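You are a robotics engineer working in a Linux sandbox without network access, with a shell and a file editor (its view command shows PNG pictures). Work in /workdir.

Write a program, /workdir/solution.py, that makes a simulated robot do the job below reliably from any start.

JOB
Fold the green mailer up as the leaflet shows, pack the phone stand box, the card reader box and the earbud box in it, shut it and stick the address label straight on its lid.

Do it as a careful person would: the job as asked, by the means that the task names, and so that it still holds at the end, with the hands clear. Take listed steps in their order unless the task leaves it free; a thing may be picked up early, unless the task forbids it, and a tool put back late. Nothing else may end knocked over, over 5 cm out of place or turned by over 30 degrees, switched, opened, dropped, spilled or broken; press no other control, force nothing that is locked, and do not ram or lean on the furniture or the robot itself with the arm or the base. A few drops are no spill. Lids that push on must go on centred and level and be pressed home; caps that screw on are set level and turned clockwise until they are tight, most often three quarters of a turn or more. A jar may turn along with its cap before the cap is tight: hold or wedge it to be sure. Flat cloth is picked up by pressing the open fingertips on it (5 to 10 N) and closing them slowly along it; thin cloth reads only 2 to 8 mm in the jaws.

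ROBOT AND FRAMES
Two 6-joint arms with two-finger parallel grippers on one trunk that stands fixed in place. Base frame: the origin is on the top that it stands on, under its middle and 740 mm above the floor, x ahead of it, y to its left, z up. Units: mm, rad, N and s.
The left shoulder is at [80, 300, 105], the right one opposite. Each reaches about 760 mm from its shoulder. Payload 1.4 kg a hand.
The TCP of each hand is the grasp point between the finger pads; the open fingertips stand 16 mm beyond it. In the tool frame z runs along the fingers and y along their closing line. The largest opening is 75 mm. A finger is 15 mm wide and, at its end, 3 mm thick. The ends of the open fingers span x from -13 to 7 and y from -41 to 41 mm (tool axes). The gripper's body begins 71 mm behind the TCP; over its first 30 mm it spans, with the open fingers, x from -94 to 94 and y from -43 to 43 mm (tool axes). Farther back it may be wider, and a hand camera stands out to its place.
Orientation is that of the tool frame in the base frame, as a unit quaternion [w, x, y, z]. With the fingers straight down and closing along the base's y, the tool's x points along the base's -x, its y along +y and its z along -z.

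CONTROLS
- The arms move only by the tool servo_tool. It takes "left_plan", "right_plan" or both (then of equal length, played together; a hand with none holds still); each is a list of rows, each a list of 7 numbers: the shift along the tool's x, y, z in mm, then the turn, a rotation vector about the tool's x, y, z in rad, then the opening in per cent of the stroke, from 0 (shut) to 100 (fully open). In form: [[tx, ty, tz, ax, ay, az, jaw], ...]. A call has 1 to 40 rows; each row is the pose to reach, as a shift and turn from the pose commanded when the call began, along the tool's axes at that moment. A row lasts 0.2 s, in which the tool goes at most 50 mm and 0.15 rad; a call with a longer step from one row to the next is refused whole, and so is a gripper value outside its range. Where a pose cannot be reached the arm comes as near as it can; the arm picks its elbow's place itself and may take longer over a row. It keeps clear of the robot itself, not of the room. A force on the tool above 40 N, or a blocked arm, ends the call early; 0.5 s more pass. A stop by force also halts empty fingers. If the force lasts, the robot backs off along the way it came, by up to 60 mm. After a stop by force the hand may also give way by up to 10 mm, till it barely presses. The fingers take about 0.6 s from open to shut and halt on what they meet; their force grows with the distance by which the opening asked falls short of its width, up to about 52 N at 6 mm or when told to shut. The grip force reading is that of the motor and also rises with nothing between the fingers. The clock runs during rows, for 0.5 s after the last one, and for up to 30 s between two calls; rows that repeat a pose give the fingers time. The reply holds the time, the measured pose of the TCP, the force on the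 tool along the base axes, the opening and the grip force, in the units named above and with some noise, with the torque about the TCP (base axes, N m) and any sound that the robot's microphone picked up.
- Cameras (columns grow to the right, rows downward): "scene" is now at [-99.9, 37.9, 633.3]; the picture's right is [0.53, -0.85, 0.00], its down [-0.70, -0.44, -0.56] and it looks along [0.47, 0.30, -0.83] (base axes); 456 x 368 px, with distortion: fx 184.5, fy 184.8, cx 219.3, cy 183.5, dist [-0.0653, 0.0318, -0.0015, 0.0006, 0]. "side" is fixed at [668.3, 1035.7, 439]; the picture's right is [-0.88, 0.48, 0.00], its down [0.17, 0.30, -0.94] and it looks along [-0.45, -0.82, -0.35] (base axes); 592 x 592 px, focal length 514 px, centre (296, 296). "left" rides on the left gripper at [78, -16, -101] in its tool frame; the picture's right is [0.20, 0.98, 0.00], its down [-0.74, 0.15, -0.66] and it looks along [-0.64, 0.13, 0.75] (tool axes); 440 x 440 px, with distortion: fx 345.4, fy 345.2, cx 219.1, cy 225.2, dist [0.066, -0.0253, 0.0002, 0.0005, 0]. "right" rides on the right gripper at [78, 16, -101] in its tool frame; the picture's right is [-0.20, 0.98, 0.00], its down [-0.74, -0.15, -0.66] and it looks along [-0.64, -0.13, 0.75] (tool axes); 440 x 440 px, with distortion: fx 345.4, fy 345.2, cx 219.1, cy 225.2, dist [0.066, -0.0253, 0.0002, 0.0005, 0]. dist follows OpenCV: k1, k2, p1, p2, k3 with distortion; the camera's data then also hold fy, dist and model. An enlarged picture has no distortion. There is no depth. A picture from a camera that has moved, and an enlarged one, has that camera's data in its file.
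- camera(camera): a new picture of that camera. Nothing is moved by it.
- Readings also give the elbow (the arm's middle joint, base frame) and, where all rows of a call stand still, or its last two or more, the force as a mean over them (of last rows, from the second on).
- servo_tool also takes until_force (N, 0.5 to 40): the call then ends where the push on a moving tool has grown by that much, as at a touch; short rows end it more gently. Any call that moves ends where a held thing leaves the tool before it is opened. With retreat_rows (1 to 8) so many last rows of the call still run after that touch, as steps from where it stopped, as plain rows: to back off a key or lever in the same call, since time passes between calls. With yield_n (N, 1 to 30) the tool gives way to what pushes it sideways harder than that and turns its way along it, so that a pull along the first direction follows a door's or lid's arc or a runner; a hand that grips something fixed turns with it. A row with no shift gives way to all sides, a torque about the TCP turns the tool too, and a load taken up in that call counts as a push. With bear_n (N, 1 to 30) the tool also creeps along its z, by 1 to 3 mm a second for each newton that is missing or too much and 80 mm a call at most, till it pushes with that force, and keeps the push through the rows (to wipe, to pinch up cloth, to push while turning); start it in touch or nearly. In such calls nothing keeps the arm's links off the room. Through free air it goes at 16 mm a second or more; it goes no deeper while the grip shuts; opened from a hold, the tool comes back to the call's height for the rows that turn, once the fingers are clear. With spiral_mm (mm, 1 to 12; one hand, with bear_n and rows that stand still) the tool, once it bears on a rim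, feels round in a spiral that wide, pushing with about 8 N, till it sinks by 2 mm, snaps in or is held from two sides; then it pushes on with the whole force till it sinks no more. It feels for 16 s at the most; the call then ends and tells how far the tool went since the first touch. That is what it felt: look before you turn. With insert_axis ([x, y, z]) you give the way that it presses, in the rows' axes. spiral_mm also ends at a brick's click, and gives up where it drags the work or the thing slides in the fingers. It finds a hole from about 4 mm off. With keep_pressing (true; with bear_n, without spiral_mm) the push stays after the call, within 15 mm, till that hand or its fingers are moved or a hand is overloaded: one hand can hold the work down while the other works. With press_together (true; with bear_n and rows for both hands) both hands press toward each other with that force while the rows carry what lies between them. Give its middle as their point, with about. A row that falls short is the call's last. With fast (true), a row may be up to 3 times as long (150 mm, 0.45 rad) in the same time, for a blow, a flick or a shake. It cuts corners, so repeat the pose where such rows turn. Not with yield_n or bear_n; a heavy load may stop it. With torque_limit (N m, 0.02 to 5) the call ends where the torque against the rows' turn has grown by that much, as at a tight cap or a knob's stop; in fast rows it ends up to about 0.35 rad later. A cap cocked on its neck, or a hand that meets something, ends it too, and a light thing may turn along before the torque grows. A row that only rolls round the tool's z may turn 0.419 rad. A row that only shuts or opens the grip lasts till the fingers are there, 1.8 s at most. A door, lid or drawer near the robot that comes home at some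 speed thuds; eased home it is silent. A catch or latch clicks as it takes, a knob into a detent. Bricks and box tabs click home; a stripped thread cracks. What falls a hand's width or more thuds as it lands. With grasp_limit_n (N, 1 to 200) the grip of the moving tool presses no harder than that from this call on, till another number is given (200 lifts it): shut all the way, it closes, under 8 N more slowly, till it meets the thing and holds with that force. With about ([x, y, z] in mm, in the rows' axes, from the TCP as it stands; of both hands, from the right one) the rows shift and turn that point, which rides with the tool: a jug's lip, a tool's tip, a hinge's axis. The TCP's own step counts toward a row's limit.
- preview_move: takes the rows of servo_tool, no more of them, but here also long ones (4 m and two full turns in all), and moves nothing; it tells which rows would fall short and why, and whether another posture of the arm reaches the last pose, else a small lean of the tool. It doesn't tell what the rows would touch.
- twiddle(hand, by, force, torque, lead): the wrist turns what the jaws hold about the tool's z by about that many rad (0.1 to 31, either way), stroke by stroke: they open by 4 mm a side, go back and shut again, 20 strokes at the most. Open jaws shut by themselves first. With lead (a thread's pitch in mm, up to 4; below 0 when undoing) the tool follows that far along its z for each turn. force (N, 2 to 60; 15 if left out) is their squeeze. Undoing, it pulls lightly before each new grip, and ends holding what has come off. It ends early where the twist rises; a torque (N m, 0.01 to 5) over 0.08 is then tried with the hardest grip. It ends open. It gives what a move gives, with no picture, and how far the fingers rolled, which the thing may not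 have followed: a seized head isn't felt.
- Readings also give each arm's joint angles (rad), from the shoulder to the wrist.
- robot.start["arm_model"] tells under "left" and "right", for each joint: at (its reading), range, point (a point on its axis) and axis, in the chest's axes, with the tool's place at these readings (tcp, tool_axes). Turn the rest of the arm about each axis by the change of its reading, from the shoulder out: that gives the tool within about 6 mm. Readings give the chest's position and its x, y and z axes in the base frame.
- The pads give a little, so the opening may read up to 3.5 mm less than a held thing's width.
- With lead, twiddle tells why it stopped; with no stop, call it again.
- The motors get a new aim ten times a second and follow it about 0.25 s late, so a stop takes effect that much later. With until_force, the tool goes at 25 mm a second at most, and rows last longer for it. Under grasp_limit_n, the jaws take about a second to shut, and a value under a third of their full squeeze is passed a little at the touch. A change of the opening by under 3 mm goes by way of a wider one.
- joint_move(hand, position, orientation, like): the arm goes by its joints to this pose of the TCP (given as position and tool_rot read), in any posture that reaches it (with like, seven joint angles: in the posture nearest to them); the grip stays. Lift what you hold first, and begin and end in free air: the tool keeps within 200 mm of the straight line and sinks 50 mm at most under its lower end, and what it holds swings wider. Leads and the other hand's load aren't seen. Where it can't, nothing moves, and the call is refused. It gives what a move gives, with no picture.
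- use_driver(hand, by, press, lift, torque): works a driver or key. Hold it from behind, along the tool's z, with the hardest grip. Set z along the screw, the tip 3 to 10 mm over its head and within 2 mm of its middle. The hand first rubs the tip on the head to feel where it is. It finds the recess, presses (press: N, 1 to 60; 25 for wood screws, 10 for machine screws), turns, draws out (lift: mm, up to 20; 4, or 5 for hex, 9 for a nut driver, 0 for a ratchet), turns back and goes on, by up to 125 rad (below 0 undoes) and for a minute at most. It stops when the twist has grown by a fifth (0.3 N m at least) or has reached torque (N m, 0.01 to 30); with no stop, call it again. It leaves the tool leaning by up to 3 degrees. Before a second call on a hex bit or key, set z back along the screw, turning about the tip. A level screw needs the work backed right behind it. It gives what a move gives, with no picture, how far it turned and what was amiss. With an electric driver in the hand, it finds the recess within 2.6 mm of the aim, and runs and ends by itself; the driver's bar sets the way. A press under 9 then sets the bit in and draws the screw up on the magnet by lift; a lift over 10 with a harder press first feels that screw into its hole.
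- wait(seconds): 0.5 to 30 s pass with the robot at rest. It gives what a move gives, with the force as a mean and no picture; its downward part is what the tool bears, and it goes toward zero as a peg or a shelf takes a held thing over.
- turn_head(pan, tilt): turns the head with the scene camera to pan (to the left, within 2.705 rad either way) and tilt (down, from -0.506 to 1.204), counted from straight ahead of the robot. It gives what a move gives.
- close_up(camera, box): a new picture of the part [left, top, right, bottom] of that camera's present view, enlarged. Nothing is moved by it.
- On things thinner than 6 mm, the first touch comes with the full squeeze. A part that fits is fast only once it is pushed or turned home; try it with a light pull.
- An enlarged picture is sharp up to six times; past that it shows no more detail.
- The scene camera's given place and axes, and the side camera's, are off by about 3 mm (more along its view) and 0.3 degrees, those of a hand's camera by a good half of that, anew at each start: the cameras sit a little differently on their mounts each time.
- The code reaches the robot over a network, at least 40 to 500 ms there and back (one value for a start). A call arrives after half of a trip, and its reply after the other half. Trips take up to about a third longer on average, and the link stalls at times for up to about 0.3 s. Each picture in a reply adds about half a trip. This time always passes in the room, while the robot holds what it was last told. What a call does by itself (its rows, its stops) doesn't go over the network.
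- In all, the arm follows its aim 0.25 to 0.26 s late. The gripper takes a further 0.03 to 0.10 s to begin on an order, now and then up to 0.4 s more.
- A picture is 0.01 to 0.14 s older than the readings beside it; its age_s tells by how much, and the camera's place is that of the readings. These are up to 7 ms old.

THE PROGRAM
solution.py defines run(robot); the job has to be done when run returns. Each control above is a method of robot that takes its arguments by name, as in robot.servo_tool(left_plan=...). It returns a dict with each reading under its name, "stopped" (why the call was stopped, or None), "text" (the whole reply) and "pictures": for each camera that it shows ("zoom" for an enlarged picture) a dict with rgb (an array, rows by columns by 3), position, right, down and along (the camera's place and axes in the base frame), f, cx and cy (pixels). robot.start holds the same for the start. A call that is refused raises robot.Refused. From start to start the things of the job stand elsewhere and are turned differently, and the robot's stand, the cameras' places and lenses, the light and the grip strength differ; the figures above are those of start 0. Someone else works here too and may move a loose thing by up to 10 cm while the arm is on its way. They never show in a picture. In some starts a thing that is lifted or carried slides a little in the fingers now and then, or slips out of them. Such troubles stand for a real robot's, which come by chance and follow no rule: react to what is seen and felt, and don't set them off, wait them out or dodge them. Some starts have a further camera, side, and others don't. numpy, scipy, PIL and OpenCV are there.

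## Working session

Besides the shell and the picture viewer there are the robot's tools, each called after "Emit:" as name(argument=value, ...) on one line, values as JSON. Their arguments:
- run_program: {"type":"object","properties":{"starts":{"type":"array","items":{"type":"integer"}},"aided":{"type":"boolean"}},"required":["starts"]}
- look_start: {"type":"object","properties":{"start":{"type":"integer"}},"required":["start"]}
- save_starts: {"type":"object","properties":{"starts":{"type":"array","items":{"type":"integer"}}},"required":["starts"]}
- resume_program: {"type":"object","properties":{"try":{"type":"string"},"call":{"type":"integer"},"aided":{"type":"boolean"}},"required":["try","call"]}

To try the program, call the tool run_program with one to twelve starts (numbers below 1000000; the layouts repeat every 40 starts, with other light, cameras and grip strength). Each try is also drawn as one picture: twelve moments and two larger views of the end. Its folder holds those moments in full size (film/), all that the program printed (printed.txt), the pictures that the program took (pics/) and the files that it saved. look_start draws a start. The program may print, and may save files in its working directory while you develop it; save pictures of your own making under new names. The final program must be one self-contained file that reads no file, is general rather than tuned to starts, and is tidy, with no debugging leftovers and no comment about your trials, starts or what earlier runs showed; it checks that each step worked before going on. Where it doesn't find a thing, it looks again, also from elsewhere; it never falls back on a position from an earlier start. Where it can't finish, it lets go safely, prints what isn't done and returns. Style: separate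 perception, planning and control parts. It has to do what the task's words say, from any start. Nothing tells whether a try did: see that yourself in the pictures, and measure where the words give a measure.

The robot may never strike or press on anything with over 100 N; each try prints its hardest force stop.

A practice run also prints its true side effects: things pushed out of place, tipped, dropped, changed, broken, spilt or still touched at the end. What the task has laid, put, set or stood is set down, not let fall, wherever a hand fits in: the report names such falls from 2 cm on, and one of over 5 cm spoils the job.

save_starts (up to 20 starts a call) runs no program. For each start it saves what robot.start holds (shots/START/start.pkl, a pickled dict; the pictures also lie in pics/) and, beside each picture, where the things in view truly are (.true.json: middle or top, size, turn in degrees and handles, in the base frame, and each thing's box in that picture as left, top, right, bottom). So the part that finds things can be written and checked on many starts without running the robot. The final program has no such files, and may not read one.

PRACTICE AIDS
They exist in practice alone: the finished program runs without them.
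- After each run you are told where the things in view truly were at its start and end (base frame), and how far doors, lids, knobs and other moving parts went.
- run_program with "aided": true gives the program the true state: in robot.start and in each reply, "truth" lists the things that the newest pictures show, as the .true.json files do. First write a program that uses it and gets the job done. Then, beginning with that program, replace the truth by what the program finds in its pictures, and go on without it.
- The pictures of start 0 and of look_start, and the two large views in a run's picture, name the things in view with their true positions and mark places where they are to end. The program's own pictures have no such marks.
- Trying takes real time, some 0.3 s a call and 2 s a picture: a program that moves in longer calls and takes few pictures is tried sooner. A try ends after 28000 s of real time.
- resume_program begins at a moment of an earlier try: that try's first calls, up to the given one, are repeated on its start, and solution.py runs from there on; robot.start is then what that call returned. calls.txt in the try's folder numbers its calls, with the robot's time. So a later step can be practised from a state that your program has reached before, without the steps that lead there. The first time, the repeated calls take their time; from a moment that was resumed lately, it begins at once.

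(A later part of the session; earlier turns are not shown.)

```bash
cd /workdir; cat dev/b.sh; cat dev/e.py; cat dev/x.py; wc dev/p*.py
```

```text
cd /workdir; cat dev/p0_geom.py dev/p1_see.py dev/p2_arm.py dev/p7_eyes.py dev/p4_plan.py dev/p5_moves.py dev/p3_ctl.py dev/p6_work.py dev/p8_job.py dev/dbg.py dev/x.py dev/e.py > solution.py; python3 -m py_compile solution.py
def peel_test(c):
    c.locate('label'); room=c.room; plan=c.planned(plan_move(room,lambda side:[carry_label(c.angles,label_source(room),[np.eye(4)])[:5]]))
    print('take',np.round(np.degrees(rotvec((inv(label_source(room))@plan.stations[2].pose)[:3,:3]))),'dip',np.degrees(np.arcsin(-plan.stations[2].pose[2,2])))
    c.snapping=80; ok=c.take_label(plan); c.snapping=False; c.tell('label'); print('came',ok)
def shove_test(c):
    home=c.room.things['feeder'].pose; c.clear_feeder(WORK_PLACES)
    c.move_feeder(lambda place: max(gap(place, home)[0] - 18, 200 * gap(place, home)[1] - 12)); print('home',gap(c.room.things['feeder'].pose,home))
def drag_test(c):
    for n in ITEMS:
        if not can_grip(c.room,c.angles,n):
            for _ in range(3):
                plan=c.planned(plan_drag(c.room,c.angles,n)); c.drag(plan,n); c.locate(n,plan.hand)
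                if can_grip(c.room,c.angles,n): return
def main(robot):
    c=(PX if 'PX' in globals() else X).get(robot,1)
    c.do('survey',c.survey)
    if 'pf' not in c.done and 'PX' not in globals():
        for n in c.loose: c.tell(n)
        c.do('drag',drag_test,c,tries=1,go_on=True)
        if distance_to_blank(c.room.things["feeder"].corners[:, :2], WORK_PLACES).min() < 30 : c.do('shove',shove_test,c,tries=2,go_on=True)
        else: c.do('present',c.present_feeder,tries=1,go_on=True)
        c.do('peel',peel_test,c,tries=1,go_on=True)
        return
    c.do('pf',c.lift,'front',45,tries=4)
    c.do('settle',c.settle_in)
    for t in '-+': c.do('pi'+t,c.lift,'inner'+t,20,tries=3)
    c.do('bend',c.stand_front)
    c.do('crease',c.lift_back)
    c.do('back',c.stand_back)
    for n in ('front ear-','back ear-','front ear+','back ear+'): c.do(n,c.turn_ear,n)
    for t in '-+': c.do('curl'+t,c.curl,t)
    if 'turn-' in c.done and 'PX' not in globals():
        c.expect({'back':55,'outer+':11,'inner+':62,'front ear+':57,'back ear+':35,'front':85},3,flat_pose(287,60,np.radians(-30)),slip=2); c.look(); c.obs('roll')
    c.snapping=70
    c.do('roll-',c.lock_side,'-',tries=1)
    c.snapping=False
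    return
    c.do('roll+',c.lock_side,'+',tries=1)
    for t in '+-': c.do('wing'+t,c.turn_wing,'wing'+t,tries=2,go_on=True)
    for n in ITEMS: c.do(n,c.pack,n,tries=2,go_on=True)
    c.do('tb',c.crease_lid,tries=1)
    c.do('present',c.present_feeder)
    c.snapping=110
    c.do('ti',c.shut_lid,tries=1)
    c.do('label',c.stick_label,tries=1)

# ---- dev experiment helper (aided)
import os
TN={'front':'front wall','back':'back wall','lid':'lid','tuck':'tuck flap'}
for t_,s_ in (('+','right'),('-','left')):
    for a_,b_ in (('front ear','front ear'),('back ear','back ear'),('outer','outer wall'),('top','wall top'),('inner','inner wall'),('wing','lid wing')): TN[a_+t_]=s_+' '+b_
class Proxy:
    def __init__(s,robot): s.r=robot; s.n=0; s.start=robot.start; s.Refused=robot.Refused; s.tr={}; s.last=[]; s.t=0; s.note(robot.start)
    def note(s,r):
        T=r.get('truth') or []; s.truth=T; s.t=r.get('time_s',s.t)
        for t in T: s.tr[t['name'].replace('green mailer ','')]=t
        s.last=[t['name'].replace('green mailer ','') for t in T]
        for l in r.get('text','').splitlines():
            if 'heard' in l or 'sound' in l.lower(): print('  SOUND',l[:100])
    def __getattr__(s,k):
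        def f(**a): s.n+=1; r=getattr(s.r,k)(**a); s.note(r); return r
        return f
def ang(a): return ' '.join('%s=%.0f'%(k.replace('ront ear','e').replace('ack ear','e'),v) for k,v in a.items() if abs(v)>1.5)
class XE(Eyes):
    TRUE=True; LOG=False
    def truth_angles(s): R=s.robot; return {n:R.tr[t]['now'] for n,t in TN.items() if t in R.last}
    def track(s,view,worked=()):
        R=s.robot; ta=s.truth_angles(); before=copy.deepcopy(s.belief)
        if 'TW' in globals():
            M=TW.body('floor'); s.expect(TW.angles(),0.7,place=flat_pose(*M[:2,3],yaw_of(M))@shift(TW.P.get('off',(0,0,0)))); s.belief.blur('mailer',[.3,.3,.003],slice(3)); return True
        t=time.time(); ok=Eyes.track(s,view,worked); met=s.belief.met; o=''; A=s.angles
        if 'green mailer' in R.last:
            m=R.tr['green mailer']; o='err %s %.1f t%.0f'%(np.round(s.place[:2,3]-m['centre'][:2]).astype(int),wrap(np.degrees(yaw_of(s.place))-m['yaw'],90),m.get('tilt',0))
        off={n:a for n,a in ta.items() if abs(A[n]-a)>6 and n[:3]!='top'}
        s.k=getattr(s,'k',0)+1; s.off={**{n:a for n,a in getattr(s,'off',{}).items() if n not in ta},**off}
        print('   see%d'%s.k,view.source,ok,'%d/%d'%(met.sum(),len(met)),o,'%.1fs'%(time.time()-t),*['%s=%.0f~%.0f(%.0f)'%(n.replace(' ear','e'),A[n],s.doubt(n),a) for n,a in off.items()])
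        v=copy.copy(view); v.eye=None; v.known={}; v.smooth=v.shares=None
        dump((v,before['mailer'],before.spread('mailer'),s.belief['mailer'],ta,ok,R.truth),'v%03d.pkl'%s.k)
        return ok
def fix(c):
    for d in (c.room.things,c.room.fixtures):
        for v in d.values(): Solid.__init__(v,v.pose,v.outline,v.low,v.high)
    c.room.__dict__.setdefault('filled',0); c.room.caution=0; c.failures=0; return c
def adapt(c):
    c.__dict__.setdefault('loose',['label',*ITEMS]); c.__dict__.setdefault('holding',None); c.__dict__.setdefault('done',[]); c.__dict__.setdefault('home',None); c.snapping=False; B=c.eyes.belief; B.__dict__.setdefault('met',np.zeros(0,bool)); B.__dict__.setdefault('sought',np.zeros(0,int))
    if 'slide' in c.done: c.done+=['settle']
class X(Job):
    @staticmethod
    def get(robot,verbose=1):
        P=Proxy(robot)
        if 'arm_model' in robot.start and robot.start.get('time_s',0)<2:
            c=X.__new__(X); A=Arms(P); Hands.__init__(c,A,XE(A)); c.loose=['label',*ITEMS]; c.done=[]; c.home=None; c.snapping=False; c.n=0; c.side=View(robot.start['pictures']['side']) if 'side' in robot.start['pictures'] else None
        else:
            t0=robot.start['time_s']; print('t0',t0)
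            for f in sorted(glob.glob('/workdir/runs/*/ck_*.pkl'),key=lambda f:(abs(float(f.split('_')[-1][:-4])-t0)//3,-int(f.split('/')[3][:3])))[:12]:
                c,P.n,P.tr=undump(f); e=max(np.abs(c.arms[h].q-np.array(robot.start[h+'_joint angles'])[JOINTS]).max() for h in HANDS)
                if e<.02: break
            else: raise Exception('no checkpoint')
            print('resumed',f); adapt(c)
        if 'TW' in globals():
            M=TW.body('floor'); c.eyes.belief.put('mailer',np.r_[M[:2,3],yaw_of(M),np.zeros(len(CARD_SHAPE.creases))],np.full(3+len(CARD_SHAPE.creases),.01)); c.expect(TW.angles(),.7)
            for h in HANDS: c.eyes.belief.put(h,0*Kinematics.SPREAD,Kinematics.SPREAD*.01)
            for n in TW.loose:
                if n in ITEMS and np.linalg.norm(TW.body(n)[:2,3]-M[:2,3])<30: c.room.filled=54; c.loose.remove(n)
                elif n in ITEMS: B=TW.body(n); c.eyes.belief.put(n,[*B[:2,3],yaw_of(B)],[1,1,.01])
            c.eyes.recall(c.eyes.belief); c.refresh(); X.look_round=X.look; c.first=os.environ['FROM']; c.side=None
        fix(c)
        c.robot=c.arms.robot=c.eyes.robot=P; c.verbose=verbose; c.room.__dict__.setdefault('filled',0); c.__dict__.setdefault('loose',['label',*ITEMS]); c.__dict__.setdefault('holding',None); return c
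    def do(s,tag,f,*a,tries=4,go_on=False):
        if getattr(s,'first',None) in (tag,None): s.first=None
        if tag in s.done or s.first: return
        try: s.attempt(f,*a,tries=tries)
        except Trouble:
            if not go_on: raise
            print('FAILED',tag)
        s.done.append(tag); s.obs(tag); P=s.robot; s.arms.wait(0.5)
        s.robot=s.arms.robot=s.eyes.robot=None
        dump((s,P.n,P.tr),'ck_%s_%.1f.pkl'%(tag.replace(' ','_'),P.t)); s.robot=s.arms.robot=s.eyes.robot=P
        M=s.room.place; print('DONE',tag,'call',P.n,'t=%.0f'%P.t,np.round(M[:2,3]),'%.0f'%np.degrees(yaw_of(M)),ang(s.angles))
    def look(s,*h,**k):
        Job.look(s,*h,**k); bad={n:a for n,a in getattr(s.eyes,'off',{}).items() if abs(s.angles[n]-a)>14}; s.eyes.off={}
        if bad and s.FIX: print('FIX',{n:'%.0f>%.0f'%(s.angles[n],a) for n,a in bad.items()}); s.expect(bad,2)
    FIX=True
    def way(s,hand,start,goal,openings,solids,balls,load=None):
        w=Job.way(s,hand,start,goal,openings,solids,balls,load)
        if not w:
            kin=s.arms[hand].kin; f=lambda q,o:'%.0f/%.0f'%(clearance(arm_balls(kin,q[None],o),solids)[0],robot_clearance(kin,arm_balls(kin,q[None],o),balls)[0])
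            print('   noway',hand,np.round(np.degrees(start)),f(start,openings[0]),np.round(np.degrees(goal)),f(goal,openings[1]))
            s.nw=getattr(s,'nw',0)+1; dump((hand,kin,start,goal,openings,solids,balls,load),'noway%d.pkl'%s.nw)
        return w
    def obs(s,tag):
        if 'TW' in globals(): return
        if tag[:4] in ('roll','wing','earb','tb','ti','labe'):
            P=apply(s.room.place,(0,0,60)); s.snap(P,150,tag); v=s.eyes.head_view(P,150); s.save({'rgb':v.rgb},'head'+tag); print('  TRUE',ang(s.eyes.truth_angles()))
    def tell(s,name):
        t=s.robot.tr.get({'label':'address label'}.get(name,name)); b=s.eyes.belief[name] if name in s.eyes.belief else None
        print('  ',name,'believed',None if b is None else np.round(b*[1,1,57.3]),'true',t and (np.round(t['centre']),t.get('yaw'),t.get('tilt')))
    def locate(s,name,*a): s.tell(name); Job.locate(s,name,*a); s.tell(name)
    def snap(s,P,half=100,tag=''):
        if s.side is None: return
        c=s.side; uv=c.project(np.array(P,float)); k=c.f[0]*half/apply(inv(c.pose),P)[2]
        try: r=s.arms.take(s.robot.close_up(camera='side',box=[int(uv[0]-k),int(uv[1]-k),int(uv[0]+k),int(uv[1]+k)]))
        except s.robot.Refused: return
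        s.save(r['pictures']['zoom'],tag)
    def cam(s,cam,tag=''): s.save(s.arms.take(s.robot.camera(camera=cam))['pictures'][cam],tag)
    def save(s,p,tag):
        s.n+=1; cv2.imwrite('s%02d_%s.png'%(s.n,tag.replace(' ','_')),(255*(p['rgb'][:,:,::-1]/255.)**0.7).astype(np.uint8))
    def trace(s,h,st,effort,lag):
        if not s.verbose: return
        if st.tag=='feel': print('  feel %.1f'%lag); return
        if s.snapping: s.snap(s.arms[h].tip,s.snapping,st.tag or '')
        A=s.arms; R=s.robot; a=A[h]; B=inv(s.room.place); now={n:R.tr[t]['now'] for n,t in TN.items() if t in R.last and (abs(R.tr[t]['now']-s.angles.get(n,0))>2.5 or abs(st.angles.get(n,0)-s.angles.get(n,0))>2.5)}
        m=R.tr.get('green mailer'); err=apply(B@a.pose,st.spot)-apply(st.pose,st.spot)
        print(' ',st.tag or '',np.round(apply(B@a.pose,st.spot)).astype(int),'e',np.round(err).astype(int),'f%.0f l%.1f'%(effort,lag),'w%.1f g%.0f'%(a.opening,a.grip),np.round(B[:3,:3]@a.force).astype(int),'M%s y%.0f t%.0f'%(np.round(apply(B,m['centre'])[:2]).astype(int),wrap(m['yaw']-np.degrees(yaw_of(s.room.place)),90),m.get('tilt',0)) if 'green mailer' in R.last else '',ang(now))
    def planned(s,plan):
        plan=Job.planned(s,plan)
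        f=lambda T:'b%.0f d%.0f'%(bearing_of(T[:3,2]),np.degrees(np.arcsin(-T[2,2])))
        if s.verbose and isinstance(plan,Plan): print('PLAN',plan.hand,'%.1f'%plan.cost,f(plan.stations[0].pose),'->',f(plan.stations[-1].pose),'hold '+str(np.round(apply(plan.holder[-2].pose,(0,0,TIP))[:2]))+f(plan.holder[-2].pose) if plan.holder else '')
        return plan

import sys,traceback
def run(robot):
    out=sys.stdout; sys.stdout=open('log.txt','w',1)
    try: main(robot)
    except Exception as e: traceback.print_exc(limit=-3,file=sys.stdout); print(repr(e)[:100],file=out)
    finally: sys.stdout=out
   172    903   6245 dev/p0_geom.py
   358   2595  20086 dev/p1_see.py
   173   1162   8664 dev/p1_v1.py
   288   1970  14896 dev/p1_v2.py
   136   1017   7105 dev/p2_arm.py
    86    544   4215 dev/p2_old.py
   189    983   8500 dev/p3_ctl.py
   431   2925  22590 dev/p4_plan.py
   666   5041  36576 dev/p5_moves.py
   252   1774  12928 dev/p5_old.py
   286   2010  14765 dev/p5_v2.py
   198   1143  10167 dev/p6_v2.py
   459   2535  24445 dev/p6_work.py
   369   2229  20292 dev/p7_eyes.py
   330   1940  17728 dev/p7_v1.py
   289   1388  13877 dev/p8_job.py
    50    184   2677 dev/paper.py
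  4732  30343 245756 total
```

```bash
cd /workdir; cat dev/p8_job.py
```

```text
# ----------------------------------------------------------------------------
# The job, step by step
# ----------------------------------------------------------------------------

SCAN = ((-350, 300), (200, 500), (450, 0), (200, -500), (-350, -300))  # points that the head turns to, to see all round


class Job(Hands):

    def __init__(self, robot):
        arms = Arms(robot)
        super().__init__(arms, Eyes(arms))
        self.loose = ["label", *ITEMS]
        self.home = None  # where the feeder stood, once it has been moved

    def attempt(self, step, *args, tries=5):
        """Runs a step; after trouble it frees the hands, looks again and starts the step anew."""
        self.room.caution = 0
        for self.failures in range(tries):
            try:
                return step(*args)
            except Trouble as trouble:
                print(f"{step.__name__}: {trouble}")
                self.come_free()
                self.room.caution += 7 * ("would meet" in str(trouble))
                if self.failures == tries - 1:
                    raise
                self.look_round()

    def look(self, hand=None, worked=()):
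        """Looks at the mailer from a hand and from the head, and from elsewhere till the creases worked on have been seen."""
        eyes = self.eyes
        if hand:
            eyes.track(eyes.hand_view(hand), worked)
        eyes.track(eyes.head_view(apply(eyes.place, (-50, 0, 40)), 230), [name for name in worked if eyes.doubt(name) > 3.5])
        self.refresh()
        for name in list(worked) * 2:
            if eyes.doubt(name) > 3.5 and self.go_to_see(hand, name):
                eyes.track(eyes.hand_view(hand), [name])
                self.refresh()

    def go_to_see(self, hand, name):
        """Takes a hand's camera to a place nearby from which a panel's edges show."""
        arm, poses = self.arms[hand], panel_poses(self.room.place, self.angles)
        aim = apply(poses[name], (*PANELS[name].outline.mean(0), 0))
        q = lookouts(self.room, self.angles, hand, arm.mount, [aim], (200, 330), self.rng, [self.balls(other(hand))])
        way = np.linalg.norm(q - arm.true_q, axis=1)
        q, way = q[np.argsort(way)[:15]], np.sort(way)[:15]
        shown = np.array([np.sum(CARD_SHAPE.edges(poses, (T @ arm.mount)[:3, 3])[0] == list(PANELS).index(name)) for T in arm.kin.forward(q)])
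        orders = [[(hand, q[i], arm.jaw)] for i in np.argsort(12 * way - np.minimum(shown, 25))[:3] if shown[i] >= 10]
        if orders:
            self.travel(*orders)
        return bool(orders)

    def confirm(self, hand, least):
        """Looks whether some creases have kept at least so many degrees."""
        self.look(hand, list(least))
        for name, angle in least.items():
            if self.angles[name] + self.angles.get("top" + name[-1], 0) * ("inner" in name) < angle:
                raise Trouble(f"the {name} panel did not stay folded")

    def look_round(self):
        self.look()
        view = self.eyes.whole_view()
        self.eyes.ground.add(view)
        for name in self.loose:
            self.eyes.find_box(view, name)
        self.refresh()

    def scan(self, names):
        """Turns the head all round to map the table and to find some things. Gives those that it did not see."""
        for point in SCAN:
            view = self.eyes.turn_head(point)
            self.eyes.ground.add(view)
            names = [name for name in names if not self.eyes.find_box(view, name)]
        self.room.table, self.room.fixtures = self.eyes.ground.outline(), self.eyes.ground.fixtures()
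        if "label" not in self.eyes.belief:
            self.room.fixtures["unseen feeder"] = Box(flat_pose(450, 0, 0), (600, 2000, FEEDER[2]))
        self.refresh()
        return names

    def search(self, names):
        """Scans till some things are found, moving the arms in between, since they hide much of the table."""
        elbows = {hand: [] for hand in HANDS}
        for _ in range(4):
            names = self.scan(names)
            if not names:
                return
            for hand in HANDS:
                elbows[hand].append(self.balls(hand)[-5:-4] + [0, 0, 0, 30])
                self.make_way(hand, elbows[hand])
        raise Trouble(f"the {names[0]} was not found")

    def locate(self, name, hand=None):
        """Finds a thing that should be near where it was: from a hand, else from the head with the arms out of its sight."""
        eyes, point = self.eyes, np.r_[self.eyes.belief[name][:2], SHAPES[name].foot]
        if not (hand and eyes.find_box(eyes.hand_view(hand), name) or eyes.find_box(eyes.turn_head(point), name)):
            self.refresh()
            for each in HANDS:
                self.make_way(each, [np.c_[np.linspace(point, View(eyes.head).pose[:3, 3], 12), np.linspace(70, 10, 12)]])
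            if not eyes.find_box(eyes.whole_view(), name):
                self.search([name])
        self.refresh()

    def survey(self):
        """Finds the things, and learns how each arm errs by looking at the blank from several postures."""
        eyes = self.eyes
        if not (eyes.find_blank(eyes.scene_view(eyes.head)) or any(eyes.find_blank(eyes.turn_head(point)) for point in SCAN)):
            raise Trouble("the mailer was not found")
        view = eyes.scene_view(eyes.head)
        missing = self.scan([name for name in self.loose if not eyes.find_box(view, name)])
        aims = apply(self.room.place, [(x, y, 0) for x in (-90, 0, 80) for y in (-130, 0, 130)])
        for hand in sorted(HANDS, key=lambda h: np.linalg.norm(self.arms[h].tip - aims[4])):
            arm, used = self.arms[hand], []
            self.make_way(other(hand), [np.array([[*aims[4][:2], z, 200] for z in (100, 300)])])
            for _ in range(8):
                q = lookouts(self.room, {}, hand, arm.mount, aims, (260, 380), self.rng, [self.balls(other(hand))])
                if len(q):
                    fresh = np.min([np.minimum(np.linalg.norm(q - each, axis=1), 1.3) for each in used], 0) if used else 0
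                    self.travel(*[[(hand, each, FULL)] for each in q[np.argsort(0.3 * np.linalg.norm(q - arm.true_q, axis=1) - fresh)[:3]]])
                    if eyes.fit(eyes.hand_view(hand), "mailer", rough=len(used) < 3):
                        used.append(arm.true_q)
                    self.refresh()
                if len(used) == 5:
                    break
            print("  calibrated", hand, len(used))
        self.search(missing)

    def fetch(self, name, places):
        """Takes a box to a handy spot clear of the blank at some places; where it cannot be gripped, draws it along a little."""
        plan = plan_transfer(self.room, self.angles, name, parking(self.room, self.eyes.ground, name, places))
        if plan:
            T = self.transfer(plan, name)
            self.eyes.belief.put(name, [*T[:2, 3], yaw_of(T)], [4, 4, 0.08])
        else:
            plan = plan_drag(self.room, self.angles, name)
            if plan:
                self.drag(plan, name)
        if plan:
            self.locate(name, plan.hand)
        return bool(plan)

    def clear(self, places):
        """Moves the boxes that lie in the way of the blank at some places."""
        for _ in range(3 * len(ITEMS)):
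            near = [name for name in ITEMS if name in self.room.things and distance_to_blank(self.room.things[name].corners[:, :2], places).min() < 45]
            near.sort(key=lambda name: not can_grip(self.room, self.angles, name))
            if not any(self.fetch(name, places + WORK_PLACES) for name in near):
                break

    def move_feeder(self, remaining, places=()):
        if self.home is None:
            self.home = self.room.things["feeder"].pose
        for _ in range(8):
            if remaining(self.room.things["feeder"].pose) <= 8:
                return
            plan = self.arranged(places, plan_shove, remaining)
            self.shove(plan)
            self.locate("label", plan.hand)
        raise Trouble("the feeder did not follow")

    def clear_feeder(self, places):
        """Pushes the feeder aside if it stands in the way of the blank at some places."""
        if distance_to_blank(self.room.things["feeder"].corners[:, :2], places).min() < 30:
            berths = feeder_berths(self.room, self.eyes.ground, places)
            self.move_feeder(lambda place: np.linalg.norm(berths - place[:2, 3], axis=1).min(initial=1e3) - 25)

    def present_feeder(self):
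        """Sees that the feeder stands where it stood, or as little turned from that as the hands need."""
        self.locate("label")
        place = self.room.things["feeder"].pose
        home = place if self.home is None else self.home
        if self.home is not None or not can_peel(self.room, place):
            goals = (home @ flat_pose(0, 0, turn) for turn in (0, -0.15, 0.15, -0.3, 0.3))
            goal = next((goal for goal in goals if all(can_peel(self.room, goal @ flat_pose(0, 0, turn)) for turn in (-0.1, 0.1))), home)
            self.move_feeder(lambda place: max(gap(place, goal)[0] - 18, 200 * gap(place, goal)[1] - 12), LID_PLACES)

    def planned(self, plan):
        if plan is None:
            raise Trouble("no way to do it was found")
        return plan

    def arrange(self, places, planner, *args):
        """A plan for a move, or None. Where it cannot be done as the mailer lies, that is first moved, to one of some places if possible."""
        plan, here = planner(self.room, self.angles, *args), self.room.place
        for place in [place for each in (places, ANY_PLACES) for place in sorted(each, key=lambda place: apart(here, place))] * bool(places):
            if plan:
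                break
            room = self.room
            if room.card_clearance(place, self.angles) > 5 and planner(room.at(place), self.angles, *args) and mailer_path(room, self.angles, place):
                self.move_mailer(place, 10)
                plan = planner(self.room, self.angles, *args)
        return plan

    def arranged(self, places, planner, *args):
        return self.planned(self.arrange(places, planner, *args))

    def lift(self, name, wanted):
        """Pinches a flap up till it rests at an angle."""
        plan = self.arranged(FLAT_PLACES * (name != "front"), plan_pinch, name)
        self.pinch(plan, name, wanted)
        self.confirm(plan.hand, {name: wanted - 6})

    def move_mailer(self, goal, tolerance=30):
        for _ in range(8):
            if apart(self.room.place, goal) < tolerance:
                return
            plan = self.planned(plan_slide(self.room, self.angles, self.planned(mailer_path(self.room, self.angles, goal))))
            self.slide(plan)
            self.look(plan.hand)
        raise Trouble("the mailer did not follow")

    def settle_in(self):
        """Clears the way to where the work is done, and takes the blank there."""
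        bare = self.room.without("feeder", *self.loose)
        goals = (place for place in FLAT_PLACES if bare.card_clearance(place, self.angles) > 5)
        path = self.planned(next(filter(None, (mailer_path(bare, self.angles, goal) for goal in goals)), None))
        self.clear(path[::2] + path[-1:] + WORK_PLACES)
        self.clear_feeder(path[-1:] + WORK_PLACES)
        self.move_mailer(path[-1], 15)

    def stand_front(self):
        plan = self.arranged(FLAT_PLACES, plan_bend_front)
        self.bend_front(plan, 15)
        self.confirm(plan.hand, {"front": 76})

    def lift_back(self):
        plan = self.arranged(FLAT_PLACES, plan_crease_back)
        self.crease_back(plan, 14)
        self.confirm(plan.hand, {"back": 25})

    def stand_back(self):
        plan = self.arranged(BACK_PLACES, plan_fold_back)
        self.fold(plan, 15, "back", 86)
        self.confirm(plan.hand, {"back": 74})

    def turn_ear(self, name):
        plan = self.arranged(EAR_PLACES, plan_ear, name)
        self.fold(plan, 10, name, 80)
        self.confirm(plan.hand, {name: 55})

    def curl(self, tag):
        plan = self.arranged(EAR_PLACES, plan_curl, tag)
        self.fold(plan, 3, "outer" + tag, 50)
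        self.confirm(plan.hand, {"outer" + tag: 32})

    def lock_side(self, tag):
        plan = self.arranged(SIDE_PLACES[tag], plan_roll, tag)
        self.roll(plan, tag)
        self.confirm(plan.hand, {"outer" + tag: 82, "inner" + tag: 160})

    def turn_wing(self, name):
        plan = self.arranged(WING_PLACES[name[-1]], plan_wing, name)
        self.fold(plan, 18, name, 95)
        self.confirm(plan.hand, {name: 84})

    def pack(self, name):
        """Puts a box in the middle of the mailer, on what lies there."""
        for _ in range(4):
            plan = can_grip(self.room, self.angles, name) and self.arrange(PACK_PLACES, plan_pack, name)
            if plan or not self.fetch(name, WORK_PLACES):
                break
        plan = self.planned(plan or None)
        T = self.transfer(plan, name)
        if not (self.eyes.sees_top(self.eyes.hand_view(plan.hand), name, T) or self.eyes.sees_top(self.eyes.head_view(T[:3, 3], 120), name, T)):
            raise Trouble(f"the {name} is not seen in the mailer")
        self.loose.remove(name)
        self.eyes.belief.forget(name)
        self.room.filled += ITEMS[name].size[2]
        self.refresh()

    def crease_lid(self):
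        plan = self.arranged(LID_PLACES, plan_bend_tuck)
        self.bend_tuck(plan)
        self.confirm(plan.hand, {"tuck": 35})

    def shut_lid(self):
        plan = self.arranged(EAR_PLACES, plan_finish)
        self.tuck_in(plan, 15)
        self.confirm(plan.hand, {"lid": 85})

    def stick_label(self):
        self.locate("label")
        plan = self.planned(plan_label(self.room, self.angles))
        if not self.take_label(plan):
            raise Trouble("the label did not come off")
        self.lay_label(plan)
```

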